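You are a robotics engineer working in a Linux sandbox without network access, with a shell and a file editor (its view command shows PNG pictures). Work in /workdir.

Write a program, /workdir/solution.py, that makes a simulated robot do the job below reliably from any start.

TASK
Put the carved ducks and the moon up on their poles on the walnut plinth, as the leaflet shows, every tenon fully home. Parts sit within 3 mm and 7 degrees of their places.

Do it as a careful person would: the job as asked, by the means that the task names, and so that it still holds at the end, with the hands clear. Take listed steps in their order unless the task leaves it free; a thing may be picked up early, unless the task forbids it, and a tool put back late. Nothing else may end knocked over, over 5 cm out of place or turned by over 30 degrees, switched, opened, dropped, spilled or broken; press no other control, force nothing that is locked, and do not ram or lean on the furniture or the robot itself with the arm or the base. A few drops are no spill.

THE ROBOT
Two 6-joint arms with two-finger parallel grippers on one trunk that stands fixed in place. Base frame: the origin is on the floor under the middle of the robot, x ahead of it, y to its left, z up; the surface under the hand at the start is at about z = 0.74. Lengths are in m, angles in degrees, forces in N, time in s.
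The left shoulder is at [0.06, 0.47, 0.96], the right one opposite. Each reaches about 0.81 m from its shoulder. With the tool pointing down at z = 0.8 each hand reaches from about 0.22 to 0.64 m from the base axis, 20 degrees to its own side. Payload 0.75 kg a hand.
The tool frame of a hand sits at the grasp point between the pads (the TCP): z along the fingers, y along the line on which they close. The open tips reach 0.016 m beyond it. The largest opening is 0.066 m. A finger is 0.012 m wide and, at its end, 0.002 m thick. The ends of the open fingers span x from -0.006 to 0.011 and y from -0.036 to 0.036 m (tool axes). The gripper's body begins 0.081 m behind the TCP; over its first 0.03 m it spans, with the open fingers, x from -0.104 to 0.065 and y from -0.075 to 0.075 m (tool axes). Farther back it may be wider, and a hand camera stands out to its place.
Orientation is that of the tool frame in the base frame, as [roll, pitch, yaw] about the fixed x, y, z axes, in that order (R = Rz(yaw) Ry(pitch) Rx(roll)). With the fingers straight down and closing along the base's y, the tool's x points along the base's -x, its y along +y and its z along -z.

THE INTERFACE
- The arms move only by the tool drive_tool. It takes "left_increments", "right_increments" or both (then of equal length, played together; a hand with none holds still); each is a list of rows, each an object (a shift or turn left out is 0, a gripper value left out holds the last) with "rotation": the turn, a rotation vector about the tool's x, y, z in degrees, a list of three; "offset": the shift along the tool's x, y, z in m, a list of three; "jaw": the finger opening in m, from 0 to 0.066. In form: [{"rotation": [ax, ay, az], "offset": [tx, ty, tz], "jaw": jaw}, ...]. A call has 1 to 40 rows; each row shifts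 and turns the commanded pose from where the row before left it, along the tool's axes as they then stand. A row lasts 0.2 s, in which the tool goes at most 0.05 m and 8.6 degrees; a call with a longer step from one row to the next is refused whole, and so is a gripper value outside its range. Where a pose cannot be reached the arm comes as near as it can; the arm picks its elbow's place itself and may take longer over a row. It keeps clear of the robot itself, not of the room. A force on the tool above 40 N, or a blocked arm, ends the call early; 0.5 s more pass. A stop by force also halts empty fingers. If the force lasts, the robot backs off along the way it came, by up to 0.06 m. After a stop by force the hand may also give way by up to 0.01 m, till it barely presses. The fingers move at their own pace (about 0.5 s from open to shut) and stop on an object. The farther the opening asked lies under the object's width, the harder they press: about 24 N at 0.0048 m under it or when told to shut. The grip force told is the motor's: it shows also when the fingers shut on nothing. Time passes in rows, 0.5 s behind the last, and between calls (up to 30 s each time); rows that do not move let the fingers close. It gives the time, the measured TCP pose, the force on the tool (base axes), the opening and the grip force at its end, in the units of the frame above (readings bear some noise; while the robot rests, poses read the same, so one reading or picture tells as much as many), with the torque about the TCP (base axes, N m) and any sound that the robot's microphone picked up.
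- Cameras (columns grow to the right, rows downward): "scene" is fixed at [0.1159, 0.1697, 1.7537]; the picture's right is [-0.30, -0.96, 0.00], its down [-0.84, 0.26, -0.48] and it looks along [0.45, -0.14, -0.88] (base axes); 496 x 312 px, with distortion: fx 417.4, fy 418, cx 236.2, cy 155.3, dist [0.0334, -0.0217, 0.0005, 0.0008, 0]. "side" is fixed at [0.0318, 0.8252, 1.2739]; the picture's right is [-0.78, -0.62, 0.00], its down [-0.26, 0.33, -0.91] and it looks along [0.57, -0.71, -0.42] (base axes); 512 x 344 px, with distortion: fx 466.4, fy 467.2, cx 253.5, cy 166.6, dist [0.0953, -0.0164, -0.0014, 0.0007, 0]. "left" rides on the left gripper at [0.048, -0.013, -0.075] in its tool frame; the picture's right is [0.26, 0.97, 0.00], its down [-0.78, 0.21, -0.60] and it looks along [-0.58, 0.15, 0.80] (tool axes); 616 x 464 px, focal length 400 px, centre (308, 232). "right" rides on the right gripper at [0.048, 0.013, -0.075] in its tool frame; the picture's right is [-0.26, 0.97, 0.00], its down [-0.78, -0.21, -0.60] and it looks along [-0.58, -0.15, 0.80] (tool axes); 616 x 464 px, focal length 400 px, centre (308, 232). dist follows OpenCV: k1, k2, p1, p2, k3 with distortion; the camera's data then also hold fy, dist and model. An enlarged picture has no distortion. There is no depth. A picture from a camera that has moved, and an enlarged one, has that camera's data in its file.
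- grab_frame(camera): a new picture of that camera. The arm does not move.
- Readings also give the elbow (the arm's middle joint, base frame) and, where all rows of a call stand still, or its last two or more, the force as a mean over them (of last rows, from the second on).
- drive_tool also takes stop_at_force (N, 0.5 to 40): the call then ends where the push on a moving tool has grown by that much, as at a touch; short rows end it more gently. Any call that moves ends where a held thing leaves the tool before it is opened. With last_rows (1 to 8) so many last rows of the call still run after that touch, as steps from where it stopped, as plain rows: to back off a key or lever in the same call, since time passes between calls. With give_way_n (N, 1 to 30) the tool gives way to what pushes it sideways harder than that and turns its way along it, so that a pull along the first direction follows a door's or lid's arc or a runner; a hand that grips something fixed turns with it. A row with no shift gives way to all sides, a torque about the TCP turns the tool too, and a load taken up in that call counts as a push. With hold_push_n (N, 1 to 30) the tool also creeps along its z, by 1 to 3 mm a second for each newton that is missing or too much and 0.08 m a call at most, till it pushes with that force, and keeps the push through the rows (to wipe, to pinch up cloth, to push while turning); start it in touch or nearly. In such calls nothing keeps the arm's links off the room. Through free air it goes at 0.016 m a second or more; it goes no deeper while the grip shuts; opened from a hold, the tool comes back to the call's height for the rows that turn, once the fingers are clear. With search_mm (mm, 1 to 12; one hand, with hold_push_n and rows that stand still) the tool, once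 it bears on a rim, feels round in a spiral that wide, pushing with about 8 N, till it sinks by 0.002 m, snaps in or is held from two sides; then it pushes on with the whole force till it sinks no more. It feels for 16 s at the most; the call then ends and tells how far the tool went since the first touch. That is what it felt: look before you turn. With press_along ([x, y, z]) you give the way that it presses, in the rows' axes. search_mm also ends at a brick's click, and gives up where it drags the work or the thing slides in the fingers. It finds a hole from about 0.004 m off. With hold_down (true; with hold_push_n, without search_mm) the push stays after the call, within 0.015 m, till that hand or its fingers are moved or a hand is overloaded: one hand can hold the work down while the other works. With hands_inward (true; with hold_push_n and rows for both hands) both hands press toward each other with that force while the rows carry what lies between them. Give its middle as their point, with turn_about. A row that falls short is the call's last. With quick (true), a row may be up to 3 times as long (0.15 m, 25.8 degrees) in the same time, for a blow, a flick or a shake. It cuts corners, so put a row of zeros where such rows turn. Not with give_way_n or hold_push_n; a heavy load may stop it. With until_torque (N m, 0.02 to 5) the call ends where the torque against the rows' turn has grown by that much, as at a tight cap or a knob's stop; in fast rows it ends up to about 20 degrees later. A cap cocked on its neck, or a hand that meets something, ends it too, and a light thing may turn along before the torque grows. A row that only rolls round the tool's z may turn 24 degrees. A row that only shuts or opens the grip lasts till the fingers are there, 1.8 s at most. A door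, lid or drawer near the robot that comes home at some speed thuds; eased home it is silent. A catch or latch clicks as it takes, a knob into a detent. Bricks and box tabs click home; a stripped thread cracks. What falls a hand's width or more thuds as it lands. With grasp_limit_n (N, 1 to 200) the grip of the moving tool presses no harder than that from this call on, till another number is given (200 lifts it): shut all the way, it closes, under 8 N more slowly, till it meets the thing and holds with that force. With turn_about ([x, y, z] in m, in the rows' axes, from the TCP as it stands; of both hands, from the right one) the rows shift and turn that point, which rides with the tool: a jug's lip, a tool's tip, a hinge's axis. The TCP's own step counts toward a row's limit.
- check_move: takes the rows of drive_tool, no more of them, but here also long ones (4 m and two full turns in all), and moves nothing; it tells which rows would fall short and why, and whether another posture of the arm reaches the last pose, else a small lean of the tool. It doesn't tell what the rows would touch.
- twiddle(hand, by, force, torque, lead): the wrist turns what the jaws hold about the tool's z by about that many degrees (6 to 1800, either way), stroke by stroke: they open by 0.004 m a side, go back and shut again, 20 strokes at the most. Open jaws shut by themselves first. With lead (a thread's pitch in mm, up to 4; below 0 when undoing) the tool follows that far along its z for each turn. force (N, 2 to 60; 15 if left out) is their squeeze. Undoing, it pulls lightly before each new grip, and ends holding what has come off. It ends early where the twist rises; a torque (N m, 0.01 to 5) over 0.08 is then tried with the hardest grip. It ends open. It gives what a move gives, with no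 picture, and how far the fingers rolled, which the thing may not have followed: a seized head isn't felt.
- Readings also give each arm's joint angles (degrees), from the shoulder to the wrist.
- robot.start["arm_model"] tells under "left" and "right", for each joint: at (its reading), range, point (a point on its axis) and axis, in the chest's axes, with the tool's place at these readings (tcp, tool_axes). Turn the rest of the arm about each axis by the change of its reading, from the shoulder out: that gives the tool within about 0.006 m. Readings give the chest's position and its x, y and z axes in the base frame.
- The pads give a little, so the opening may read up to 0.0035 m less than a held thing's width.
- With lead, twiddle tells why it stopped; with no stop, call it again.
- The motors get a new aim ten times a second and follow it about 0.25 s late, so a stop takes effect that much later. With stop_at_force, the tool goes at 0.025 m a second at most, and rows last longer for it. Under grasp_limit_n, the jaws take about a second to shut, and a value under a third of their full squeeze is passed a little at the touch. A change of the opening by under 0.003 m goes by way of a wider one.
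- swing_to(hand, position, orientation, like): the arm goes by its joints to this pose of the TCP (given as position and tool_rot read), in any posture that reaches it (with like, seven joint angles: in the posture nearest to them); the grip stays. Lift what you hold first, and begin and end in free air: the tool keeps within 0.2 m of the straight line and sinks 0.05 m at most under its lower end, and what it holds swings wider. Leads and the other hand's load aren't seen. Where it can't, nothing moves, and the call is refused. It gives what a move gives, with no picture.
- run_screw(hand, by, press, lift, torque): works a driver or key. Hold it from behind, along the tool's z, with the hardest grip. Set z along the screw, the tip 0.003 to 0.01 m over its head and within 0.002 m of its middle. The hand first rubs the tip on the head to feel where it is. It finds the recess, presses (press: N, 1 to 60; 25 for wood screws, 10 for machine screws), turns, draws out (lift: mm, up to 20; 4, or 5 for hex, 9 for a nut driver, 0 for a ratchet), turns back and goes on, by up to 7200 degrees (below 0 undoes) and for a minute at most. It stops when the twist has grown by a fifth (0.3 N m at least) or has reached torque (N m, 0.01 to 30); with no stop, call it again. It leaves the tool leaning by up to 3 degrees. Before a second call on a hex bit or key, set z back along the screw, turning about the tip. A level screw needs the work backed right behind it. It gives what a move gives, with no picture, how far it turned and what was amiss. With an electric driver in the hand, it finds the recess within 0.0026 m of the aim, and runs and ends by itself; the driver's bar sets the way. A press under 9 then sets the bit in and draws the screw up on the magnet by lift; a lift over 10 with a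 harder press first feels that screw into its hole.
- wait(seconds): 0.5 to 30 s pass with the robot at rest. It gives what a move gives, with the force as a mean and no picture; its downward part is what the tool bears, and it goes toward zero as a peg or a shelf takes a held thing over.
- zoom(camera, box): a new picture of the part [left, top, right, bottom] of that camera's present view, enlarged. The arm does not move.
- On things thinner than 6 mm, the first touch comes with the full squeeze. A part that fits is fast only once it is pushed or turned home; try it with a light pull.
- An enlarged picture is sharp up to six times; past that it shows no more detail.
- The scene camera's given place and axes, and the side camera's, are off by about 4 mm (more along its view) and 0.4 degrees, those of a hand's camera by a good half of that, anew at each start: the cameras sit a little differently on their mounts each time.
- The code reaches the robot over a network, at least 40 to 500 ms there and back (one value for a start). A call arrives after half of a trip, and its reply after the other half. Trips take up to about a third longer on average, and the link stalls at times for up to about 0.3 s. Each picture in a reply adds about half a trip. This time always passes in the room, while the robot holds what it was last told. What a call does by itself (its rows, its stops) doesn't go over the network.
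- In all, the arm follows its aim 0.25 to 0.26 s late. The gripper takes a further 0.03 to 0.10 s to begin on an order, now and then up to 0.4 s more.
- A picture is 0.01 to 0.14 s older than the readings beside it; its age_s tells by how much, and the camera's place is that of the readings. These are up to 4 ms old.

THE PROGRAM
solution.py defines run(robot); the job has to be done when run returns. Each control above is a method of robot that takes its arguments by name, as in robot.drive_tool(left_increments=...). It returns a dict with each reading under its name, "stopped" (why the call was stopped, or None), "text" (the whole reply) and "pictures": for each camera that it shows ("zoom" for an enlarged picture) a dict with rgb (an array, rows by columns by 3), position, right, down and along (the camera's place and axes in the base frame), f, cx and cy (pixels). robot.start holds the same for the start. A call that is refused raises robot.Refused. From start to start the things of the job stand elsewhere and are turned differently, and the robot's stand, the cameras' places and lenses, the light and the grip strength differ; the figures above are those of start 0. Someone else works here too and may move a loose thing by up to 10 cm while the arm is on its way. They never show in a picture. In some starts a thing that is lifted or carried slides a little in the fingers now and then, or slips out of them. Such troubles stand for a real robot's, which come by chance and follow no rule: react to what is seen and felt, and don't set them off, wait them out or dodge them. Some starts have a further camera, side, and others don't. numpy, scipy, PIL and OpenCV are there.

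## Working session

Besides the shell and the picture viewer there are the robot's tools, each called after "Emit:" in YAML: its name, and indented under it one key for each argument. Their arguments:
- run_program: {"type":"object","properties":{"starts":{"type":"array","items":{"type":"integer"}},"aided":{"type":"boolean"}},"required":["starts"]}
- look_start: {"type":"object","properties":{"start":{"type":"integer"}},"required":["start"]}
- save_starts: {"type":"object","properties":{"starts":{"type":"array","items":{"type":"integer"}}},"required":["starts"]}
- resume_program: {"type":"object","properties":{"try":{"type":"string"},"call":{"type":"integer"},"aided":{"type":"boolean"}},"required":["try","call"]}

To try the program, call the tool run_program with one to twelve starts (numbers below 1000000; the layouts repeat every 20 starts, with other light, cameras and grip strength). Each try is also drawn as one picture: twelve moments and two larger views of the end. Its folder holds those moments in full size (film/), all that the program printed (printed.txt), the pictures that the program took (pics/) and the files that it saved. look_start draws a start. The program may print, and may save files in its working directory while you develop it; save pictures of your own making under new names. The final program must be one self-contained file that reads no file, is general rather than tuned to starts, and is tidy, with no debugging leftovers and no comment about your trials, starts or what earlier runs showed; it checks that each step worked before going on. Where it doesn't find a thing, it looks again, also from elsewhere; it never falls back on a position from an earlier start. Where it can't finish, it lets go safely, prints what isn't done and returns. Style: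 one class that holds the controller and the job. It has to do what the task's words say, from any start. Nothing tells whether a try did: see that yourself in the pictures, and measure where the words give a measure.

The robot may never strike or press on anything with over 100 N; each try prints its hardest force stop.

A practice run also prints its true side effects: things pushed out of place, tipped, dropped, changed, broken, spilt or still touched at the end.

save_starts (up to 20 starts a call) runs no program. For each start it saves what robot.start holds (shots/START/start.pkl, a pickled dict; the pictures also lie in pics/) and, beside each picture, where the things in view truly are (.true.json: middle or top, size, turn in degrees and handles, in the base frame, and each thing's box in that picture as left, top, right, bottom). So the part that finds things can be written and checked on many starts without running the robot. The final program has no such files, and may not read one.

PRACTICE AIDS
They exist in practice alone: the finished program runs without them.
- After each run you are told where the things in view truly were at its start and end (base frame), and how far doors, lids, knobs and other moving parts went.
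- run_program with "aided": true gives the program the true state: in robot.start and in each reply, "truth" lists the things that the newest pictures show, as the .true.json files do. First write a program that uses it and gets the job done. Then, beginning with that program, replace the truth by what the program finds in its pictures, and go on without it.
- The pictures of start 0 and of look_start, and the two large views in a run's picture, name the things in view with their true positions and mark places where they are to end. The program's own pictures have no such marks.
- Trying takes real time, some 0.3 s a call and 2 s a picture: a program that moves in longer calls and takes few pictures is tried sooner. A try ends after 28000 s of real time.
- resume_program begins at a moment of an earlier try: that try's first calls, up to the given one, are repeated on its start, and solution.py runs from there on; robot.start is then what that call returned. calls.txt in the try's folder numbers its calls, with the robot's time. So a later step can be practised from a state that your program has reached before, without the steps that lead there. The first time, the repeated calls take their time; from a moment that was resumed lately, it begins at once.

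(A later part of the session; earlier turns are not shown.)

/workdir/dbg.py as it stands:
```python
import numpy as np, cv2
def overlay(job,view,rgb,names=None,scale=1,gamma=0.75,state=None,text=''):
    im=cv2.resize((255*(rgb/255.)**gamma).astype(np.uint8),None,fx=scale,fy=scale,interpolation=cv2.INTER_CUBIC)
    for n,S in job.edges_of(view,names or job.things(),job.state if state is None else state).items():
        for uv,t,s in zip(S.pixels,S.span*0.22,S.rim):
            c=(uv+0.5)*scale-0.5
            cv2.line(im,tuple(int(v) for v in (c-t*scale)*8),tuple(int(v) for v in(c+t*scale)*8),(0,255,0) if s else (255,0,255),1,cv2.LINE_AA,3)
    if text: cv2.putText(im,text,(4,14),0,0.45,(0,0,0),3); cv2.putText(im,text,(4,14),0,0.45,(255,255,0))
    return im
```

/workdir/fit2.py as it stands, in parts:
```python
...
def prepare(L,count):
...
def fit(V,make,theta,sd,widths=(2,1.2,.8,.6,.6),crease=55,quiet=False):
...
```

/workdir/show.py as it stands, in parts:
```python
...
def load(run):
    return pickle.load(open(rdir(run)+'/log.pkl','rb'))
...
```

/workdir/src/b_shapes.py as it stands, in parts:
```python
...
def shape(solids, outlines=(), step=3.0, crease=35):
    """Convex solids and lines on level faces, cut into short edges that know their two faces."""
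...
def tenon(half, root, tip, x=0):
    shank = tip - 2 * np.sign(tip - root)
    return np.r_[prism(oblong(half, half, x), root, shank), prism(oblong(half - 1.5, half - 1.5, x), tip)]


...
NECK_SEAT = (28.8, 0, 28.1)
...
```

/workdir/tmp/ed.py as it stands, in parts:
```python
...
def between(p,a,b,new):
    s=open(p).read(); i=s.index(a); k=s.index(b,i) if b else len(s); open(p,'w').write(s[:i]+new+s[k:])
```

```bash
cd /workdir; cat src/g_hands.py; cat lab.py
```

```text
    # ------------------------------------------------------------ taking and placing

    def approach(self, hand, tools, jaw=None):
        """Travels to the first of some poses that is within reach and free; an idle other arm makes room."""
        load = self.load(hand)
        reachable = [joints for joints in (self.solve(hand, tool) for tool in tools)
                     if joints is not None and ease_of(joints) > -2]
        if not reachable:
            raise Setback('a place is out of reach')
        rooms = [gap_between(limbs + [(form, limbs[0][1] @ where) for form, where in load], self.obstacles(), 0.02)
                 for limbs in (self.limbs(hand, joints, jaw) for joints in reachable)]
        goal, other = reachable[int(np.argmax(rooms))], OTHER[hand]
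        if not self.load(other) and gap_between(self.limbs(hand, goal), self.limbs(other, self.angles[other]),
                                                0.08) < 0.08:
            self.withdraw(other)
        self.travel(hand, goal, jaw)

    def grasp(self, name, hand, hold):
        """Shuts a hand on a thing that stands, lies or is held by the other hand."""
        def goal(back=0.0):
            return backed(self.place(name) @ hold.pose, back)

        giver = self.holder(name)
        cameras = [hand, giver] if giver else [hand]
        waits = ((0.06, 0), (0.05, 0.03), (0.09, 0), (0.03, 0.07), (0.08, 0.05), (0.05, 0.11), (BACK_OFF, 0))
        self.approach(hand, [shifted(goal(back), UP * up) for back, up in waits], min(hold.width + SPARE, OPEN))
        self.see([name], cameras)
        self.travel(hand, *self.trace(hand, [goal(BACK_OFF)]), pace=0.3)
        self.see([name], cameras)
        self.settle(hand, goal(0.025), goal()[:3, 2], 2 * MM)
        self.glide(hand, goal(0.004), pace=0.2)
        self.settle(hand, goal(), goal()[:3, 2], 0.8 * MM)
        self.relax(hand)
        self.set_jaws(hand, 0)
        if abs(self.opening(hand) + MM - hold.width) > 5 * MM:
            self.let_go(hand, hold.width)
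            raise Setback(f'the fingers missed the {name}')
        self.attach(name, hand)

    def take(self, name, hand, hold):
        """Takes a part over from the other hand, or lifts it, so slowly that its tenon takes nothing along."""
        giver, under, lift = self.holder(name), self.frames[name].parent, self.lift_for(name)
        self.grasp(name, hand, hold)
        if giver:
            self.let_go(giver)
        else:
            start = self.place(hand)
            for share, step in ((0.28, MM), (0.56, MM), (1, 5 * MM)):
                self.glide(hand, shifted(start, UP * lift * share), step)
            self.jostle(under)
        self.loosen(name, 1.5, 5)
        self.see([name], [hand, giver] if giver else [hand])
        if giver:
            self.withdraw(giver)

    def board_stroke(self, target):
        """The longest free shift of the board toward a point, with a grip that can go along; or None."""
        kind, where = self.kinds['board'], self.place('board')
        fellows = [(self.frames[name].form, self.place(name)) for name in ('plinth', 'rack')]
        shift = (target - where[:3, 3]) * [1, 1, 0]
        while np.linalg.norm(shift) > 0.02:
            if gap_between([(kind.form, shifted(where, shift))], fellows) > 0.002:
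                ways = self.choices('board', [where], product(HANDS, kind.grips), self.obstacles(but='board'))
                for way in ways:
                    way.shift, way.cost = shift, way.cost + self.onward_cost(way, shift, [(self.trunk, pose())])
                if cheapest(ways):
                    return cheapest(ways)[0]
            shift = shift * 0.85
        return None

    def slide_board(self, target):
        """Draws or pushes the duck board by its rail toward a point, as far as the way is free."""
        for _ in range(4):
            way = self.board_stroke(target)
            if not way:
                return
            self.grasp('board', way.hand, way.hold)
            where = self.place('board')
            self.glide(way.hand, shifted(self.place(way.hand), way.shift), pace=0.15)
            self.stand('board', 3, 3)
            self.board_drawn += (self.place('board') - where)[:3, 3]
            self.let_go(way.hand)
            self.see(['board'], [way.hand, 'scene'], self.middle('board'), 0.16)

    def top_of(self, name):
        """The point of a lying part's upper side that is about over its weight."""
        form, where = self.frames[name].form, self.place(name)
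        core = np.argmin(np.linalg.norm(form.centres - form.middle.mean(0), axis=1))
        column = form.centres[core] + np.arange(0, 0.1, 0.3 * MM)[:, None] * where[2, :3]
        return carry(where, column[depth_to(form.planes[core], column) < 0][-1])

    def rake_stroke(self, name):
        """A touch on a part's top and a free shift that brings it as near to open ground as may be."""
        form, where, top = self.frames[name].form, shifted(self.place(name), UP * 2 * MM), self.top_of(name)
        obstacles = self.obstacles(but=name)
        ways = self.choices(name, [pose(None, top)], product(HANDS, touches()), obstacles, 6, lift=LOW_LIFT)
        shifts = [turn(UP * angle * DEG) @ [length, 0, 0]
                  for length, angle in product((0.025, 0.05, 0.08, 0.12), range(0, 360, 15))]
        left = [np.linalg.norm((top + shift - OPEN_GROUND) * [1, 0.4, 0]) + 0.02 * self.whim * self.chance.random()
                for shift in shifts]
        for index in np.argsort(left)[:60] if ways else ():
            steps = np.linspace(0, shifts[index], int(np.linalg.norm(shifts[index]) / 0.012) + 2)[:0:-1]
            if all(gap_between([(form, shifted(where, step))], obstacles, MM) > -0.5 * MM for step in steps):
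                for way in ways[:25]:
                    if all(self.onward_cost(way, step, obstacles) < np.inf for step in steps):
                        return way, shifts[index]
        raise Setback(f'the {name} lies where the fingers cannot get at it')

    def rake(self, name):
        """Presses the shut fingertips on a part that no grip reaches, and draws it out."""
        def goal(height):
            return shifted(way.hold.pose, self.top_of(name) + UP * height)

        way, shift = self.rake_stroke(name)
        self.approach(way.hand, [backed(goal(0.005), back) for back in (0.06, 0.09, BACK_OFF)], MM)
        self.see([name], [way.hand])
        self.travel(way.hand, *self.trace(way.hand, [backed(goal(0.005), 0.02)]), pace=0.3)
        self.glide(way.hand, goal(0.005), pace=0.2)
        self.settle(way.hand, goal(0.004), -UP, MM)
        self.glide(way.hand, goal(-0.005), 0.003, pace=0.1)
        self.follow(way.hand, self.trace(way.hand, line(goal(-0.005), shifted(goal(-0.005), shift), 0.005)), pace=0.12)
        self.glide(way.hand, shifted(goal(LOW_LIFT), shift), pace=0.2)
        self.glide(way.hand, backed(self.place(way.hand)))
        self.suppose(name, 'table', shifted(self.place(name), shift))
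        self.withdraw(way.hand)
        if not self.find(name):
            raise Setback(f'the {name} was lost from sight')

    def let_go(self, hand, width=0):
        self.relax(hand)
        self.set_jaws(hand, min(max(width, self.opening(hand)) + SPARE, OPEN))
        self.glide(hand, backed(self.place(hand)))

    def holding(self, name, where):
        """The hand's pose that brings its part to a pose."""
        return where @ inverse(self.place(name)) @ self.place(self.holder(name))

    def lay_aside(self, name):
        """Lets a held part go on a free spot of the table, as low as its grip allows."""
        hand, kind, obstacles = self.holder(name), self.kinds[name], self.obstacles(but=name)
        for height in (1, 8, 16, 30, 50):
            places = [spot(360, y, height, yaw) @ lying(kind.form, rest) @ twin
                      for y, yaw, rest, twin in product((60, 140, 220), range(0, 360, 30), kind.rests, kind.twins)]
            ways = self.choices(name, places, [(hand, self.grip_on(name))], obstacles, 1)
            if ways:
                self.approach(hand, [self.holding(name, shifted(ways[0].where, UP * LIFT))])
                self.glide(hand, self.holding(name, ways[0].where), pace=0.15)
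                self.suppose(name, 'table', shifted(ways[0].where, -UP * height * MM))
                self.let_go(hand)
                return self.withdraw(hand)
        raise Setback(f'the {name} cannot be laid down')

    def jostle(self, name):
        """Notes that a thing may have been pushed, and with it all that it stands on."""
        if self.is_seated(name):
            self.loosen(name, [0.1, 0.1, 0], [0.4, 0.4, 0.7])
            self.jostle(self.frames[name].parent)
        elif name != 'table':
            self.loosen(self.base_of(name), [0.8, 0.8, 0], [0, 0, 0.4])

    def check_home(self, name):
        """Tells by the last pictures whether a part is fully home; if not, it counts as loose."""
        (support, seat), cov = SEATS[name], spread([0.15, 0.15, 1.2], [0.5, 0.5, 1])
        bases = [seat @ spot(z=height) for height in range(0, 15, 2)]
        self.reset(name, support, max(bases, key=lambda base: self.weigh(name, support, base, cov)), cov)
        share = max(self.measure(view, [name]).get(name, 0) for view in self.views)
        if share < FAIR or (inverse(self.place(support) @ seat) @ self.place(name))[2, 3] > 0.9 * MM:
            self.attach(name, 'table')
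            return False
        self.reset(name, support, seat, spread([0.15, 0.15, 0.1], [0.4, 0.4, 1]))
        self.study_all()
        return True

    def mount(self, name, twin):
        """Lines a held part up over its seat, lowers it home and lets it go."""
        hand, (support, seat) = self.holder(name), SEATS[name]
        joint, other = self.kinds[name].joint, OTHER[hand]

        def over(height, short=0.0):
            """A tenon that bears on the rim skids away from the shoulder, so it is aimed a little short."""
            where = self.place(support) @ seat @ pose(None, UP * height) @ twin
            return shifted(self.holding(name, where), unit((shoulder_of(hand) - where[:3, 3]) * [1, 1, 0]) * short)

        def miss():
            return (inverse(self.place(support) @ seat) @ self.place(name) @ inverse(twin))[:3, 3]

        def check(*more):
            self.see([name, support], [other, hand, *more], carry(self.place(support) @ seat, UP * 0.012), 0.05)

        def sinks(aim, below, steps):
            for _ in range(steps):
                self.glide(hand, aim(), 0.003, pace=0.1)
                if miss()[2] < below:
                    return True
            return False

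        self.approach(hand, [over(LIFT + up) for up in (0.01, 0.02, 0)])
        self.watch(other, carry(self.place(support) @ seat, UP * 0.015), [support, name], 25)
        self.see([name, support], [other, hand])
        for _ in range(5):
            self.glide(hand, over(joint + 0.009))
            self.settle(hand, over(joint + 0.0055), -UP, 2 * MM)
            check(*self.fixed)
            self.settle(hand, over(joint + 0.0035, MM), -UP, MM)
            entered = sinks(lambda: over(min(miss()[2], joint) - 0.003, 0.3 * MM), joint - 0.004, 6)
            self.jostle(support)
            if entered:
                sinks(lambda: over(-MM), 1.5 * MM, 3)
                check()
                if miss()[2] < joint / 2 and np.linalg.norm(miss()[:2]) < 2.5 * MM:
                    break
            self.glide(hand, shifted(self.place(hand), UP * (joint + 0.009 - miss()[2])))
            check()
        else:
            raise Setback(f'the {name} did not go into its seat')
        self.reset(name, support, seat, spread([0.15, 0.15, 1.2], [0.5, 0.5, 1]))
        self.jostle(support)
        self.let_go(hand)
        self.look([other, hand, *self.fixed], self.middle(name), self.frames[name].form.radius + 0.02)
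        if not self.check_home(name):
            raise Setback(f'the {name} is not fully home')

    def install(self, name):
        """Brings a part from wherever it is to its seat, after what it is to stand on."""
        support, seat = SEATS[name]
        if support in self.undone():
            if self.holder(name):
                self.lay_aside(name)
            self.install(support)
        if self.base_of(name) == 'board':
            self.slide_board(np.r_[BOARD_AT_HAND, self.place('board')[1:3, 3]])
        for _ in range(9):
            if self.is_seated(name):
                return
            way = self.route(name)
            if not way:
                self.rake(name)
            elif not self.holder(name):
                self.take(name, way.start.hand, way.start.hold)
            elif way.taker:
                self.approach(way.start.hand, [self.holding(name, way.where)])
                self.take(name, way.taker.hand, way.taker.hold)
            else:
                self.mount(name, inverse(self.place(support) @ seat) @ way.where)
        raise Setback(f'the {name} never came to a grip that suits its seat')

"development harness: logs pictures, overlays and filter snapshots"
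import sys,os,pickle,time,copy,traceback,resource
from core import *
import core
from dbg import overlay
np.set_printoptions(precision=2,suppress=True,linewidth=200)
U=np.array([1000,1000,1000,1/DEG,1/DEG,1/DEG])
def KINDS():
    k={name: pole_kind(length) for name, length in POLE_LENGTHS.items()} | {'moon': moon_kind(), 'board': board_kind()}
    for piece, kind in (('body', body_kind()), ('head', head_kind())): k |= {f'{wood} {piece}': kind for wood in WOODS}
    return k
def short(n): return n.replace(' pole','P').replace(' body','B').replace(' head','H')
class Enough(BaseException): pass
class Tap:
    def __init__(s,robot): s.robot=robot; s.start=robot.start; s.Refused=robot.Refused; s.n=0; s.pic=None; s.truth=robot.start.get('truth'); s.texts=open('replies.txt','w')
    def __getattr__(s,name):
        def f(**kw):
            r=getattr(s.robot,name)(**kw); s.n+=1
            if name=='zoom': s.pic=r['pictures']['zoom']
            else: s.texts.write(f"#{s.n} {name} {[(k,v) for k,v in kw.items() if 'incr' not in k]}\n{r['text']}\n"); s.texts.flush()
            if r.get('truth'): s.truth=r['truth']
            return r
        return f
class Lab(DuckJob):
    quiet=True
    def __init__(s,robot):
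        s.times=[]; s.k=0; s.t0=time.time(); s.notes=open('notes.txt','w'); os.makedirs('ov',exist_ok=True); os.makedirs('snap',exist_ok=True)
        super().__init__(Tap(robot))
    def note(s,*a): print(f'[{s.robot.n}]',*a,file=s.notes,flush=True)
    def say(s,*a): s.note(*a); print(f'[{s.robot.n}]',*a)
    def snapshot(s):
        return dict(frames={n:(f.parent,f.base.copy(),f.at) for n,f in s.frames.items()},state=s.state.copy(),cov=s.cov.copy(),reply={k:v for k,v in s.reply.items() if k not in('pictures','arm_model','truth')},angles=dict(s.angles),aim=dict(s.aim))
    def picture(s,*a,**k):
        v=super().picture(*a,**k); v.pic=s.robot.pic; v.k=s.k; s.k+=1; v.n=s.robot.n; return v
    def study(s,view,*a,**k):
        before=s.snapshot(); t=time.time(); r=super().study(view,*a,**k); t=time.time()-t
        s.note(f'pic {view.k} {view.camera} f{view.f:.0f} {t:.1f}s',' '.join(f"{short(n)}:{v*100:.0f}" for n,v in r.items()))
        im=overlay(s,view,view.pic['rgb'],text=f'{view.k} [{view.n}] {view.camera}')
        cv2.imwrite(f'ov/{view.k:03d}.jpg',im[...,::-1],[1,92])
        pickle.dump(dict(before=before,after=s.snapshot(),camera=view.camera,pic=dict(view.pic,rgb=cv2.imencode('.png',view.pic['rgb'])[1]),shares=r),open(f'snap/{view.k:03d}.pkl','wb'))
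        return r
    def measure(s,view,names):
        r=super().measure(view,names)
        if len(names)==1 and not s.holder(names[0]) in HANDS or names[0] in HANDS: s.note('measure',view.k,view.camera,{n:round(float(v),2) for n,v in r.items()})
        return r
    def take_in(s,reply):
        r=super().take_in(reply); s.data=getattr(s,'data',[]); return r
    def drive(s,h,*a,**k):
        try: super().drive(h,*a,**k)
        finally:
            r=s.reply
            pickle.dump(dict(n=s.robot.n,h=h,aim=s.aim[h],q=s.angles[h],F=r[h+'_contact_force'],T=r[h+'_torque'],ok=not r['stopped'],k=k,w=r[h+'_grip_width'],t=r['time_s']),open('data.pkl','ab'))
            if r['stopped'] or 'out of reach' in r['text']: s.say('STOP',r['stopped'],[l for l in r['text'].split('\n') if 'out of reach' in l])
            snd=[l for l in r['text'].split('\n') if 'sound' in l or 'heard' in l or 'microph' in l]
            if snd: s.say(snd)
    def ft(s,h): return np.array(s.reply[h+'_contact_force']),np.array(s.reply[h+'_torque']),s.opening(h)*1000,s.reply[h+'_finger_force']
    def tw(s,a,b): return twist_of(inverse(s.place(b) if isinstance(b,str) else b)@(s.place(a) if isinstance(a,str) else a))*U
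    def sd(s,a,b): return np.sqrt(np.abs(np.diag(s.doubt(a,b))))*U
    def keep(s,tag,loud=True,**extra):
        os.makedirs('ck',exist_ok=True)
        d={k:v for k,v in vars(s).items() if k not in('robot','notes','data','views','kinds')}; d['reply']={k:v for k,v in s.reply.items() if k not in('pictures','arm_model','truth')}
        pickle.dump((s.robot.n,d,extra),open(f'ck/{tag}.pkl','wb')); (s.say if loud else s.note)('checkpoint',tag)
    @classmethod
    def resume(cls,robot,run,tag):
        from glob import glob
        a=str(run).split('_'); f=sorted(glob(f'/workdir/runs/{int(a[0]):03d}_*start'+(a[1] if len(a)>1 else '*')+f'/ck/{tag}.pkl'))[0]
        n,d,extra=pickle.load(open(f,'rb')); s=cls.__new__(cls); vars(s).update(d); s.robot=Tap(robot); s.robot.n=n
        s.notes=open('notes.txt','w'); os.makedirs('ov',exist_ok=True); os.makedirs('snap',exist_ok=True); s.extra=extra; s.views=[]; s.kinds=KINDS(); [setattr(s.frames[n],'form',k.form) for n,k in s.kinds.items()]; s.data=[]; s.leeway=0
        s.take_in(s.robot.wait(seconds=0.5)); return s
    def route(s,n):
        t=time.time(); r=super().route(n)
        if r is None: s.say('NO GRIP',n); return r
        w=r.start; T=(s.place(n)@w.hold.pose)
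        s.note('route',n,f'{time.time()-t:.1f}s cost {r.cost:.1f}',w.hand,w.hold.point,T[:3,2],*(('->',r.taker.hand,r.taker.hold.point) if r.taker else ())); return r
    def grasp(s,n,h,g):
        s.note('grasp',n,h); s.G=g
        super().grasp(n,h,g); s.note('shut',s.tw(h,s.place(n)@g.pose),*s.ft(h))
    def take(s,n,h,g):
        super().take(n,h,g); s.note('in hand',s.tw(n,s.place(h)@inverse(g.pose)),s.sd(n,h),*s.ft(h)[2:])
    def mount(s,n,twin):
        s.cur=(n,twin); s.note('mount',n); s.keep('m_'+n.replace(' ','_'),False)
        try: super().mount(n,twin)
        finally: s.cur=None
        s.note('seated',s.tw(n,s.place(SEATS[n][0])@SEATS[n][1]))
    def rel(s,tag):
        if getattr(s,'cur',None) and s.holder(s.cur[0]):
            n,tw=s.cur; s.note('  ',tag,s.tw(s.place(n)@inverse(tw),s.place(SEATS[n][0])@SEATS[n][1]),*((s.sd(n,SEATS[n][0]),) if tag=='see' else s.ft(s.holder(n))[:1]))
    def see(s,*a,**k): super().see(*a,**k); s.rel('see')
    def glide(s,*a,**k): r=super().glide(*a,**k); s.rel('glide'); return r
    def settle(s,*a,**k): r=super().settle(*a,**k); s.rel('settle'); return r
    def find(s,n):
        s.note('FIND',n); k=s.k; r=super().find(n); (s.say if n in SEATS and s.frames[n].parent=='table' else s.note)('found',n,r,s.frames[n].parent,s.middle(n)*1000,'z',s.place(n)[:3,2],'pics',s.k-k); return r
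    def rake(s,n):
        a=s.middle(n); s.keep(f'r_{s.robot.n}',False); super().rake(n); s.say('raked',n,a*1000,'->',s.middle(n)*1000)
    def rake_stroke(s,n):
        w,sh=super().rake_stroke(n); s.say('stroke',w.hand,w.tool[:3,2],sh*1000); return w,sh
    def check_home(s,n):
        r=super().check_home(n); s.note('home',n,r,s.tw(n,s.place(SEATS[n][0])@SEATS[n][1])); return r
    def guard(s,f,tag,*a):
        t=s.reply['time_s']; s.note('=====',tag,*a,f't={t:.0f}')
        if t>s.limit or s.fails>=s.most: raise Enough()
        try: f(*a)
        except Enough: raise
        except Exception as e:
            s.fails+=1; tb=traceback.extract_tb(e.__traceback__); s.say(f't={s.reply["time_s"]:.0f} FAIL',tag,*a,repr(e),'<'.join(f'{x.name}:{x.lineno}' for x in tb[::-1] if 'core.py' in x.filename)); raise
        finally: s.times.append((short(a[0]) if a else tag,round(s.reply['time_s']-t)))
    limit,most,fails=3000,8,0
    def install(s,n): s.keep('i_'+n.replace(' ','_')+f'_{s.fails}',False); s.guard(super().install,'install',n)
    def survey(s): s.guard(super().survey,'survey')
    def review(s): s.guard(super().review,'review')
    def return_board(s): s.guard(super().return_board,'return')
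    def recover(s,*a): s.guard(super().recover,'recover',*a)
    def work(s):
        try: super().work()
        except Enough: print('ENOUGH; undone',s.undone())
        finally: print(' '.join(f'{n}:{t}' for n,t in s.times),f'real {time.time()-s.t0:.0f} cpu {time.process_time():.0f} MB {resource.getrusage(0).ru_maxrss//1000}')
    def recall(s,n,sh): s.note('RECALL',n,round(float(sh),2)); r=super().recall(n,sh); s.note('recall',n,round(float(r),2)); return r
def start_no(robot):
    for st in range(200):
        f=f'/workdir/shots/{st}/start.pkl'
        if os.path.exists(f) and np.allclose(pickle.load(open(f,'rb'))['pictures']['scene']['position'],robot.start['pictures']['scene']['position']): return st

class DropTap(Tap):
    "lets a held part fall in mid-travel, once for each chosen part"
    armed=None
    def drive_tool(s,**kw):
        call=Tap.__getattr__(s,'drive_tool'); (key,rows),=kw.items()
        if s.armed is None or len(rows)<6: return call(**kw)
        share,width=s.armed; s.armed=None; k=min(int(share*len(rows)),len(rows)-1); rows=[dict(r) for r in rows[:k+3]]; rows[k]['jaw']=min(width+.012,.066)
        call(**{key:rows}); r=dict(call(**{key:[{'jaw':0.}]})); r['stopped']='dropped on purpose'; return r
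class Dropper(Lab):
    limit,most=5200,24
    def __init__(s,robot):
        super().__init__(robot); s.robot=DropTap(robot); s.lost=set()
        g=s.g=np.random.default_rng(int(abs(robot.start['pictures']['scene']['position'][0])*1e6)); pick=lambda p,n:[str(m) for m in g.choice([m for m in SEATS if p in m],n,replace=False)]
        s.plan={m:(int(g.integers(2)) if 'pole' not in m and m!='moon' else 0,g.choice([g.uniform(.15,.9),g.uniform(.6,1)])) for m in pick('pole',1)+pick('body',1)+pick('head',2)+pick('moon',int(g.random()<.6))}
        s.say('plan',{short(m):(a,round(float(b),2)) for m,(a,b) in s.plan.items()})
    def travel(s,h,goal,*a,**k):
        n=s.held(h)
        if n in s.plan:
            skip,share=s.plan[n]
            if skip: s.plan[n]=(skip-1,share)
            else: del s.plan[n]; s.robot.armed=(share,s.opening(h))
        try: super().travel(h,goal,*a,**k)
        finally: s.robot.armed=None
    def undone(s): return [n for n in super().undone() if not {n,SEATS[n][0],SEATS.get(SEATS[n][0],[0])[0]}&s.lost]
    def persist(s,step,name,tries=4):
        if step==s.install and name not in s.undone(): return
        try: super().persist(step,name,tries)
        except Setback:
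            if step!=s.install: raise
            s.say('GIVEN UP',name); s.lost.add(name)
            for h in HANDS:
                s.withdraw(h)
                if s.held(h): s.lay_aside(s.held(h))
```

```bash
cd /workdir; cat fit2.py; cat t34.py; cat t35.py; cat t30.py; cat rs.py; cat ed.py; cat mk.sh
```

```text
"fit shape parameters to many snapshots (pose free per view)"
from rs import *
from scipy.spatial import cKDTree
import glob
def collect(piece,least,runs):
    L=[]
    for run in runs:
        for f in sorted(glob.glob(rdir(run)+'/snap/*.pkl')):
            d=pickle.load(open(f,'rb')); k=int(f.split('/')[-1][:-4])
            if not any(piece in n and v>.55 for n,v in d['shares'].items()): continue
            j,v=restore(run,k); C=inverse(j.place(v.camera+' camera'))
            for n,sh in d['shares'].items():
                if piece in n and sh>.55:
                    c=j.frames[n].form.centre; R=C@j.place(n); p=carry(R,c); sc=v.f/p[2]/1000
                    if sc>least:
                        e=j.edges_of(v,[n],j.state).get(n)
                        if e is not None: L.append((run,k,n,v.camera,sc,float(sh),e.portion.sum(),unit(inverse(R)[:3,3]-c),project(v,p),j.holder(n),d['after']['reply']['time_s']))
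    return L
def prepare(L,count):
    "diverse subset; keeps cropped tones and the screens"
    L=[l for l in L if l[6]>.3 and l[5]>.6]; D=np.array([l[7] for l in L])*1; D[:,1]=np.abs(D[:,1]); q=np.array([l[6]*min(l[4],5)*(.6 if 'black' in l[2] else 1) for l in L]); dens=np.ones(len(L))*.5; out=[]
    for _ in range(min(count,len(L))):
        i=int(np.argmax(q/dens)); q[i]=0; dens+=np.exp((D@D[i]-1)/.03); out.append(L[i])
    V=[]
    for l in out:
        j,v=restore(l[0],l[1]); n=l[2]; cam=j.place(v.camera+' camera'); r=int(j.frames[n].form.radius*1000*l[4]*1.3+20)
        lo=np.clip(l[8].astype(int)-r,0,v.size-12); hi=np.clip(l[8].astype(int)+r,lo+12,v.size)
        w=Record(camera=v.camera,tones=v.tones[lo[1]:hi[1],lo[0]:hi[0]].astype(np.float16),f=v.f,centre=v.centre-lo,size=hi-lo)
        scr=[(f,inverse(cam)@W,m) for f,W,m in j.screens(v.camera,j.state) if not np.allclose(W,j.place(n))]
        pin=j.is_seated(n) or j.frames[n].parent in('board','rack')
        cov=j.doubt(n,v.camera+' camera')*2+(spread(.15,.3) if j.is_seated(n) else spread([.7,.7,.15],[.3,.3,1]) if pin else spread(1.5,3))
        V.append(Record(l=l,view=w,screens=scr,R0=inverse(cam)@j.place(n),xi=np.zeros(6),cov=cov))
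    return V
def tie(form,solids):
    "for each edge sample the two vertices and the share between them"
    P=np.vstack(solids)*MM; own=np.concatenate([[i]*len(s) for i,s in enumerate(solids)]); out=[]
    for m,s,dr in zip(form.middle,form.span,form.drawn):
        u=unit(s); a=(P-m)@u; on=np.nonzero(np.linalg.norm(P-m-a[:,None]*u,axis=1)<2e-7)[0]
        lo,hi=on[a[on]<0],on[a[on]>0]
        if dr or not len(lo) or not len(hi): out.append((0,0,0,0)); continue
        i,k=lo[np.argmax(a[lo])],hi[np.argmin(a[hi])]; t=-a[i]/(a[k]-a[i]); out.append((i,k,1-t,t))
    return np.array(out)
def fit(V,make,theta,sd,widths=(2,1.2,.8,.6,.6),crease=55,quiet=False):
    t0=theta.copy(); n=len(theta)
    for width in widths:
        solids,outl=make(theta); form=shape(solids,outl,crease=crease); T=tie(form,solids); tree=cKDTree(form.middle); P=np.vstack(solids)
        dP=np.stack([(np.vstack(make(theta+np.eye(n)[i]*1e-4)[0])-P)/1e-4 for i in range(n)],-1)*MM
        dM=dP[T[:,0].astype(int)]*T[:,2,None,None]+dP[T[:,1].astype(int)]*T[:,3,None,None]; terms=[]
        for o in V:
            v=Record(**vars(o.view)); v.tones=v.tones.astype(np.float32); R=o.R0@nudge(o.xi); e=outline_of(form,R,v); pts=carry(R,e.lifted); sh=np.ones(len(pts),bool)
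            for f,W,m in o.screens+[(form,R,0)]:
                B=inverse(W); sh[sh]=~hidden_by(f,B[:3,3],carry(B,pts[sh]),m)
            e=some_of(e,sh)
            if len(e.weight)<8: continue
            sig=np.hypot(width,.12*MM*np.median(e.scale)); J=pixel_rates(e,R,e.normal)
            terms.append((o,e,sig,np.c_[J,e.rim],np.einsum('ni,nij->nj',J[:,:3],dM[tree.query(e.local)[1]]),*steps_near(v,e,int(3*sig+3))))
        d=np.zeros(n); X=[np.zeros(7) for _ in terms]
        for it in range(5):
            H=np.diag(1/sd**2); g=(t0-theta)/sd**2; back=[]; S=[]
            for (o,e,sig,A,B,off,st),x in zip(terms,X):
                miss=off-(A@x+B@d)[:,None]; lk=st*np.exp(-.5*(miss/sig)**2); tot=lk.sum(1); w=e.weight*tot/(tot+.1); o.share=w.sum()/e.weight.sum(); y=(lk*off).sum(1)/(tot+1e-12)
                o.rms=np.sqrt((w*(y-A@x-B@d)**2).sum()/w.sum())/np.median(e.scale)/MM; w=w/(2*sig**2)
                Pi=np.zeros((7,7)); Pi[:6,:6]=np.linalg.inv(o.cov); Pi[6,6]=1/.3**2
                N=np.linalg.inv((A.T*w)@A+Pi); C=(A.T*w)@B; b=(A.T*w)@y-Pi@np.r_[o.xi,0]
                H+=(B.T*w)@B-C.T@N@C; g+=(B.T*w)@y-C.T@N@b; back.append((N,C,b)); S.append((o.share,o.rms))
            d=np.linalg.solve(H,g); X=[N@(b-C@d) for N,C,b in back]
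        for (o,*_),x in zip(terms,X): o.xi=o.xi+x[:6]
        theta=theta+d
        if not quiet: print(width,'share/rms',np.mean(S,0).round(3).tolist(),'step',np.abs(d).max().round(2),flush=True)
    return theta,np.sqrt(np.diag(np.linalg.inv(H)))
from fit2 import *
V=pickle.load(open('/tmp/Vbody.pkl','rb'))
OUT=[(prism(oblong(4.15, 4.15, NECK_SEAT[0]), NECK_SEAT[2]), 1),(prism(oblong(5.15, 5.15, BODY_MORTISE), 0), -1)]
ribs=[(45.7,17.5,5.5,4.9),(38.8,17,12,11.2),(30.7,15.45,15.4,14.1),(18.9,13.55,17,15.5),(2.9,13,17,15.5),(-11.2,13.3,15,14),(-24.2,17.2,10.6,10.7),(-35.6,26,6,6.1),(-45.3,35.2,1.9,1.9)]
def rings(t):
    a,b,top=t[-3:]; sec=[(a,1),(b,b),(1,a),(1,-a),(b,-b),(a,-1)]
    return [[(x,y*w,np.clip(zc+z*h,0,top if x>0 else 99)) for y,z in sec] for x,zc,h,w in t[:-3].reshape(-1,4)]
def solids(R):
    R=[[(x,s*y,z) for x,y,z in r for s in(-1,1)] for r in R]; return [np.vstack(R[:-2]),np.vstack(R[-3:-1]),np.vstack(R[-2:])],OUT
th=np.r_[np.ravel(ribs),.4,.8,28.2]
th,sd=fit(V,lambda t:solids(rings(t)),th,np.r_[np.ones(36)*1.,.05,.05,.5],(2,1.2,.8,.6,.6))
np.set_printoptions(precision=2,linewidth=200); print(np.c_[th[:-3].reshape(-1,4),sd[:-3].reshape(-1,4)],th[-3:])
t2=np.array([[r[0][0]]+[v for _,y,z in r for v in(y,z)] for r in rings(th)]).ravel()
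t2,sd=fit(V,lambda t:solids([[(r[0],y,z) for y,z in r[1:].reshape(-1,2)] for r in t.reshape(-1,13)]),t2,np.ones(len(t2))*.3,(1,.8,.6,.6))
np.set_printoptions(precision=1,linewidth=200); print(t2.reshape(-1,13)); pickle.dump((th,t2),open('tmp/th_body.pkl','wb'))
from fit2 import *
from mont import mont
import sys
piece=sys.argv[1]
L=collect(piece,2.8,[f'26_{s}' for s in (41,46,49,55,58,43,52)]); pickle.dump(L,open(f'tmp/{piece}s.pkl','wb')); print(len(L)); ims=[]
for d in ([1,0,0],[1,0,.6],[0,-1,0],[-1,0,.3],[0,0,1],[-.6,.5,.6],[0,.6,-.8],[.7,.3,-.5],[-.6,.5,-.4]):
    d=unit(np.array(d,float)); b=max([l for l in L if 'black' not in l[2] and l[5]>.7],key=lambda l:4*np.dot(np.abs(l[7])*[np.sign(l[7][0]),np.sign(d[1]) or 1,np.sign(l[7][2])],d)+1.5*l[6]+.2*min(l[4],6))
    j,v=restore(b[0],b[1]); im=v.pic['rgb']; r=38*b[4]; M=np.array([[240/r,0,240-b[8][0]*240/r],[0,240/r,240-b[8][1]*240/r]])
    im=cv2.warpAffine(im,M,(480,480),flags=cv2.INTER_CUBIC); im=(255*(im/255.)**.8).astype(np.uint8)
    for p in j.edges_of(v,[b[2]],j.state)[b[2]].pixels: cv2.circle(im,tuple(int(x) for x in np.round((M@np.r_[p,1])*8)),8,(0,255,0),-1,cv2.LINE_AA,3)
    ims.append(im); print(b[:4],b[7])
mont(ims,3,f'tmp/{piece}.png',1)
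"joint fit of a held part in several views, over rolls"
from rs import *
import sys
run,n=sys.argv[1:3]; ks=[int(k) for k in sys.argv[3:]]
j,_=restore(run,ks[-1]); V=[view(run,k) for k in ks]; h=j.holder(n); S=j.state.copy(),j.cov.copy(); W=inverse(j.place(h))@j.place(n); F=j.frames[n]
for roll in range(-20,21,5):
    j.state,j.cov=S[0].copy(),S[1].copy(); c=pose(None,[0,0,.014])
    j.reset(n,h,W@c@pose(about_x(roll))@inverse(c),spread(2,3))
    for r in range(2):
        sh=[j.measure(v,[n]).get(n,0) for v in V]
        if r==0: j.loosen(n,.5,1.5)
    print(roll,np.array(sh),twist_of(inverse(W)@inverse(j.place(h))@j.place(n))*U,'closing axis in part',(inverse(j.place(n))@j.place(h))[:3,1])
"restore a filter snapshot offline"
import pickle,ov
from lab import *
from show import rdir
class Off(DuckJob):
    tw=Lab.tw; sd=Lab.sd
_J={}
def restore(run,k,which='after'):
    d=ov.snap(run,k); S=d[which]
    if not _J: _J[0]=Off(Record(start=pickle.load(open('/workdir/shots/0/start.pkl','rb')))); _J[1]={n:f.form for n,f in _J[0].frames.items()}
    j=copy.copy(_J[0]); forms=_J[1]; j.slots={}; j.tones={}
    j.frames={n:Record(parent=p,base=b,at=at,form=forms.get(n)) for n,(p,b,at) in S['frames'].items()}
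    j.state,j.cov,j.reply,j.angles,j.aim=S['state'].copy(),S['cov'].copy(),S['reply'],S['angles'],S['aim']
    return j,view(run,k)
def view(run,k):
    d=ov.snap(run,k); v=view_of(d['camera'],d['pic']); v.pic=d['pic']; return v
def rect(j,v,n,z,xs,ys,s=10):
    X,Y=np.meshgrid(np.arange(*xs,1/s),np.arange(*ys,1/s)); P=np.stack([X,Y,X*0+z],-1)*MM
    uv=project(v,carry(inverse(j.place(v.camera+' camera'))@j.place(n),P)).astype(np.float32)
    return cv2.remap(v.pic['rgb'],uv,None,cv2.INTER_CUBIC)
def ckpt(run,tag,cls=None):
    from glob import glob
    n,d,extra=pickle.load(open(sorted(glob(f'{rdir(run)}/ck/{tag}*.pkl'))[0],'rb')); cls=cls or Off; s=cls.__new__(cls); vars(s).update(d); s.views=[]; s.kinds=KINDS(); s.leeway=0
    for m,k in s.kinds.items(): s.frames[m].form=k.form
    return s
def why(j,n,hand,hold,where):
    names=['table','trunk']+['fB','fR','fP'][:len(j.fences)]+[m for m in j.things() if m!=n]; ob=j.obstacles(but=n); T=where@hold.pose; res=[]
    for sn,st in(('at',T),('back',backed(T)),('up',shifted(T,UP*LOW_LIFT))):
        for ln,l in zip(('fing','knu','wrist','link'),j.limbs(hand,j.solve(hand,st),hold.width+SPARE)):
            for nm,o in zip(names,ob): res.append((gap_between([l],[o])*1000,sn,ln,nm))
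    res.sort(); seen=set(); out=[]
    for g,sn,ln,nm in res:
        if (ln,nm) not in seen and g<8: seen.add((ln,nm)); out.append(f'{ln}/{nm}/{sn}:{g:.0f}')
    return min(r[0] for r in res),' '.join(out[:3])
def table(j,n,where,top=7):
    L=[]; c=[0,0]
    for hand,hold in product(HANDS,j.kinds[n].grips):
        T=where@hold.pose
        if T[2,2]<.3 and j.strain(hand,T,j.angles[hand],LOW_LIFT)<np.inf:
            c[0]+=1
            if j.fits(n,hold): c[1]+=1; l=j.limbs(hand,j.solve(hand,T),hold.width+SPARE); L.append((min(gap_between(l,j.obstacles(but=n)),.004)*1000-hold.cost,hand,hold))
    print(n,c)
    for g,hand,hold in sorted(L,key=lambda e:-e[0])[:top]: print('  ',hand,np.array(hold.point),(where@hold.pose)[:3,2],why(j,n,hand,hold,where)[1])
def sub(p,a,b,n=1):
    s=open(p).read(); assert s.count(a)>=1,(p,a); open(p,'w').write(s.replace(a,b) if n==0 else s.replace(a,b,n))
def between(p,a,b,new):
    s=open(p).read(); i=s.index(a); k=s.index(b,i) if b else len(s); open(p,'w').write(s[:i]+new+s[k:])
#!/bin/bash
cd /workdir; cat src/[a-z]_*.py > core.py
```

```bash
cd /workdir; python3 - <<'E'
from ed import *
between('src/b_shapes.py','    ribs = [(45.7, 12.7','    return shape([np.vstack(rings[:-2])','''    ribs = [(45.7, 17.5, 5.4, 4.9), (38.7, 17.0, 12.7, 11.2), (30.7, 15.5, 15.9, 14.1), (18.6, 13.4, 18.0, 15.55),
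            (2.6, 12.8, 17.7, 15.6), (-11.2, 12.8, 15.25, 14.15), (-24.2, 17.0, 10.6, 10.7), (-35.3, 25.5, 6.3, 6.3),
            (-45.3, 35.0, 1.9, 1.9)]
    section = [(0.38, 1), (0.8, 0.8), (1, 0.38), (1, -0.38), (0.8, -0.8), (0.38, -1)]
    rings = [[(x, side * y * half, np.clip(middle + z * height, 0, NECK_SEAT[2] if x > -30 else None))
              for y, z in section for side in (-1, 1)] for x, middle, height, half in ribs]
''')
E
./mk.sh; python3 t30.py 26_58 "walnut body" 150 151; python3 t30.py 26_58 "walnut body" 154 155; cat t33.py | head -20; ls /tmp/V*.pkl
```

```text
-20 [0.55 0.32] [ -0.41  -3.12  -1.91 -15.53  -6.94  -3.31] closing axis in part [-0.11  0.37 -0.92]
-15 [0.65 0.68] [ 4.14 -2.11 -0.25 -3.41 -3.44 -2.05] closing axis in part [-0.04  0.17 -0.99]
-10 [0.88 0.9 ] [ 2.87  1.5   0.41  3.91 -2.86 -2.25] closing axis in part [-0.03  0.04 -1.  ]
-5 [0.78 0.9 ] [ 2.67  1.01  0.36  3.23 -2.73 -1.6 ] closing axis in part [-0.02  0.05 -1.  ]
0 [0.9 0.9] [ 2.83  1.6   0.5   4.65 -2.9  -2.23] closing axis in part [-0.03  0.03 -1.  ]
5 [0.9 0.9] [ 2.83  1.6   0.5   4.67 -2.9  -2.21] closing axis in part [-0.03  0.03 -1.  ]
10 [0.9 0.9] [ 2.82  1.6   0.51  4.7  -2.9  -2.19] closing axis in part [-0.03  0.03 -1.  ]
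15 [0.9 0.9] [ 2.89  1.67  0.54  5.04 -2.97 -2.17] closing axis in part [-0.03  0.02 -1.  ]
20 [0.9  0.88] [ 3.04  1.52  0.59  5.36 -3.14 -2.15] closing axis in part [-0.03  0.02 -1.  ]
-20 [0.43 0.69] [  2.77  -3.95  -1.   -14.08  -0.54   0.97] closing axis in part [ 0.02  0.35 -0.94]
-15 [0.42 0.66] [  2.66  -3.13  -0.9  -15.3   -0.3    1.21] closing axis in part [ 0.03  0.37 -0.93]
-10 [0.89 0.89] [ 2.55  0.67  0.62  4.84 -3.   -0.17] closing axis in part [-0.02  0.03 -1.  ]
-5 [0.9  0.89] [ 2.74  0.77  0.66  5.37 -3.17 -0.26] closing axis in part [-0.03  0.02 -1.  ]
0 [0.9  0.89] [ 2.77  0.81  0.67  5.42 -3.18 -0.27] closing axis in part [-0.03  0.02 -1.  ]
5 [0.9  0.89] [ 2.78  0.84  0.68  5.47 -3.19 -0.27] closing axis in part [-0.03  0.02 -1.  ]
10 [0.9  0.89] [ 2.79  0.87  0.7   5.53 -3.2  -0.28] closing axis in part [-0.03  0.02 -1.  ]
15 [0.9  0.89] [ 2.84  0.95  0.72  5.71 -3.25 -0.3 ] closing axis in part [-0.03  0.01 -1.  ]
20 [0.9  0.89] [ 2.86  0.84  0.74  5.81 -3.26 -0.29] closing axis in part [-0.03  0.01 -1.  ]
from fit2 import *
V=prepare(pickle.load(open('tmp/bodies.pkl','rb')),260); pickle.dump(V,open('/tmp/Vbody.pkl','wb'))
ribs = [(45.7, 12.7, 23.0, 5.0), (38.7, 7.2, 28.3, 11.2), (30.8, 3.0, 29.5, 14.1), (18.7, 0, 29.4, 15.6),
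            (1.4, 0, 28.3, 15.5), (-11.3, 0.6, 27.0, 14.0), (-23.8, 8.4, 26.4, 10.9), (-36.0, 21.4, 31.5, 6.0),
            (-45.3, 33.6, 37.0, 2.0)]
section = [(0.37, 1), (0.8, 0.9), (1, 0.39), (1, -0.52), (0.78, -0.99), (0.4, -1)]
th=np.array([[x]+[v for y,z in section for v in (y*h,(lo+hi+z*(hi-lo))/2)] for x,lo,hi,h in ribs]).ravel()
OUT=[(prism(oblong(4.15, 4.15, NECK_SEAT[0]), NECK_SEAT[2]), 1),(prism(oblong(5.15, 5.15, BODY_MORTISE), 0), -1)]
def make(t):
    R=[[(r[0],s*y,z) for y,z in r[1:].reshape(-1,2) for s in(-1,1)] for r in t.reshape(-1,13)]
    return [np.vstack(R[:-2]),np.vstack(R[-3:-1]),np.vstack(R[-2:])],OUT
th,sd=fit(V,make,th,np.ones(len(th))*1.5,(2.5,2,1.5,1.2,1,.8,.6,.6))
np.set_printoptions(precision=1,linewidth=200); print(th.reshape(-1,13)); print(sd.reshape(-1,13)); pickle.dump(th,open('tmp/th_body.pkl','wb'))
/tmp/Vbody.pkl
```

```bash
cd /workdir; cat > t36.py <<'E'
from fit2 import *
import os,sys
if not os.path.exists('/tmp/Vhead.pkl'):
    V=prepare(pickle.load(open('tmp/heads.pkl','rb')),200); pickle.dump(V,open('/tmp/Vhead.pkl','wb'))
def ring(n,full,off):
    a=(np.arange(n)+off)*2*np.pi/n
    return list(zip(*(np.sign(v)*np.abs(v)**full for v in np.round([np.cos(a),np.sin(a)],9))))
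def maker(nn,on,ns,os_,nb,ob):
    def make(t):
        N=t[:12].reshape(3,4); S=t[12:28].reshape(4,4); B=t[28:40].reshape(3,4); fn,fs,fb=t[40:43]
        neck=[[(x+a*c,b*s,z) for c,s in ring(nn,fn,on)] for x,z,a,b in N]
        lofts=[[(x,s*half,z+c*h) for x,z,half,h in ribs for c,s in ring(n,f,o)] for ribs,n,f,o in ((S,ns,fs,os_),(B,nb,fb,ob))]
        return [np.array(q,float) for q in (neck[0]+neck[1],neck[1]+neck[2],*lofts,tenon(4,0,-HEAD_TENON))],[]
    return make
th0=np.r_[np.ravel([(0,0,6.8,6.8),(-2.9,14.5,6.8,6.8),(-3.2,34,6.8,6.8)]),np.ravel([(-12.3, 38.8, 3.0, 3.6), (-6.9, 38.7, 7.4, 8.8), (3.0, 39.8, 7.6, 9.8), (11.9, 40.2, 4.9, 6.4)]),np.ravel([(12.0, 39.5, 5.4, 3.1), (23.1, 41.6, 3.7, 2.0), (32.9, 44.7, 2.4, 1.4)]),.94,.85,.85]
sd=np.r_[np.ones(40),.1,.1,.1]; sd[1]=.01
if __name__=='__main__':
  for cfg in eval(sys.argv[1]):
    V=pickle.load(open('/tmp/Vhead.pkl','rb'))
    th,s=fit(V,maker(*cfg),th0,sd,(1.5,1,.7,.6),quiet=True)
    print(cfg,np.mean([(o.share,o.rms) for o in V if hasattr(o,'rms')],0).round(3).tolist()); np.set_printoptions(precision=1,linewidth=200); print(th[:12],th[12:28],th[28:40],th[40:].round(2).tolist(),sep='\n',flush=True)
E
time python3 t36.py "[(8,0,12,0,12,0),(8,.5,12,.5,12,.5),(8,.5,8,.5,8,.5),(10,0,10,0,10,0),(10,.5,10,.5,10,.5),(12,.5,12,.5,12,.5)]"
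```

```text
(8, 0, 12, 0, 12, 0) [0.832, 0.141]
[-0.1  0.   7.1  7.  -3.1 16.3  6.4  6.3 -3.2 34.   6.4  6.5]
[-12.2  38.7   2.9   3.6  -7.   38.7   7.    8.6   2.7  39.7   7.5   9.6  11.8  40.2   5.    6.1]
[11.8 39.7  4.5  3.9 22.5 41.8  3.9  2.2 33.  44.6  2.   1.3]
[0.97, 0.78, 0.67]
(8, 0.5, 12, 0.5, 12, 0.5) [0.864, 0.104]
[-0.1  0.   7.1  7.1 -3.1 16.2  6.6  6.4 -3.1 34.   6.6  6.5]
[-12.1  38.6   3.    3.6  -7.1  38.7   6.9   8.5   2.9  39.6   7.5   9.6  11.9  40.2   5.    5.9]
[11.8 39.7  4.4  4.  22.2 41.7  3.9  2.2 33.  44.6  2.   1.3]
[0.99, 0.76, 0.68]
(8, 0.5, 8, 0.5, 8, 0.5) [0.854, 0.122]
[-0.1  0.   7.1  7.1 -3.1 16.2  6.6  6.4 -3.1 34.   6.6  6.5]
[-12.2  38.6   2.9   3.5  -7.2  38.8   7.    8.5   2.7  39.7   7.6   9.6  11.9  40.2   5.    6. ]
[13.3 40.   4.7  3.8 23.5 41.6  3.6  2.4 33.  44.7  2.1  1.3]
[1.0, 0.73, 0.77]
(10, 0, 10, 0, 10, 0) [0.846, 0.125]
[-0.1  0.   7.   7.  -3.1 16.3  6.4  6.4 -3.2 34.   6.4  6.5]
[-12.2  38.6   3.    3.6  -7.2  38.8   7.    8.5   2.9  39.6   7.5   9.7  11.8  40.2   5.    6.1]
[11.8 39.6  4.5  3.9 22.4 41.7  3.9  2.2 33.1 44.6  1.9  1.3]
[1.01, 0.77, 0.64]
(10, 0.5, 10, 0.5, 10, 0.5) [0.85, 0.123]
[-0.1  0.   7.   6.9 -3.1 16.1  6.4  6.2 -3.2 34.   6.5  6.5]
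[-12.2  38.7   3.    3.6  -7.1  38.8   7.    8.5   2.8  39.6   7.6   9.6  11.8  40.2   5.1   6. ]
[11.8 39.8  4.6  4.1 22.7 41.6  3.9  1.9 33.  44.6  2.   1.3]
[0.97, 0.77, 0.73]
(12, 0.5, 12, 0.5, 12, 0.5) [0.856, 0.115]
[-0.1  0.   7.   6.9 -3.1 16.2  6.4  6.3 -3.1 34.   6.4  6.5]
[-12.1  38.6   3.    3.6  -7.1  38.7   6.9   8.5   2.8  39.6   7.5   9.6  11.9  40.2   5.    6. ]
[11.8 39.7  4.4  4.  22.3 41.7  3.9  2.2 33.1 44.6  2.   1.3]
[1.01, 0.76, 0.65]
real	1m44.520s
user	1m21.554s
sys	0m1.746s
```

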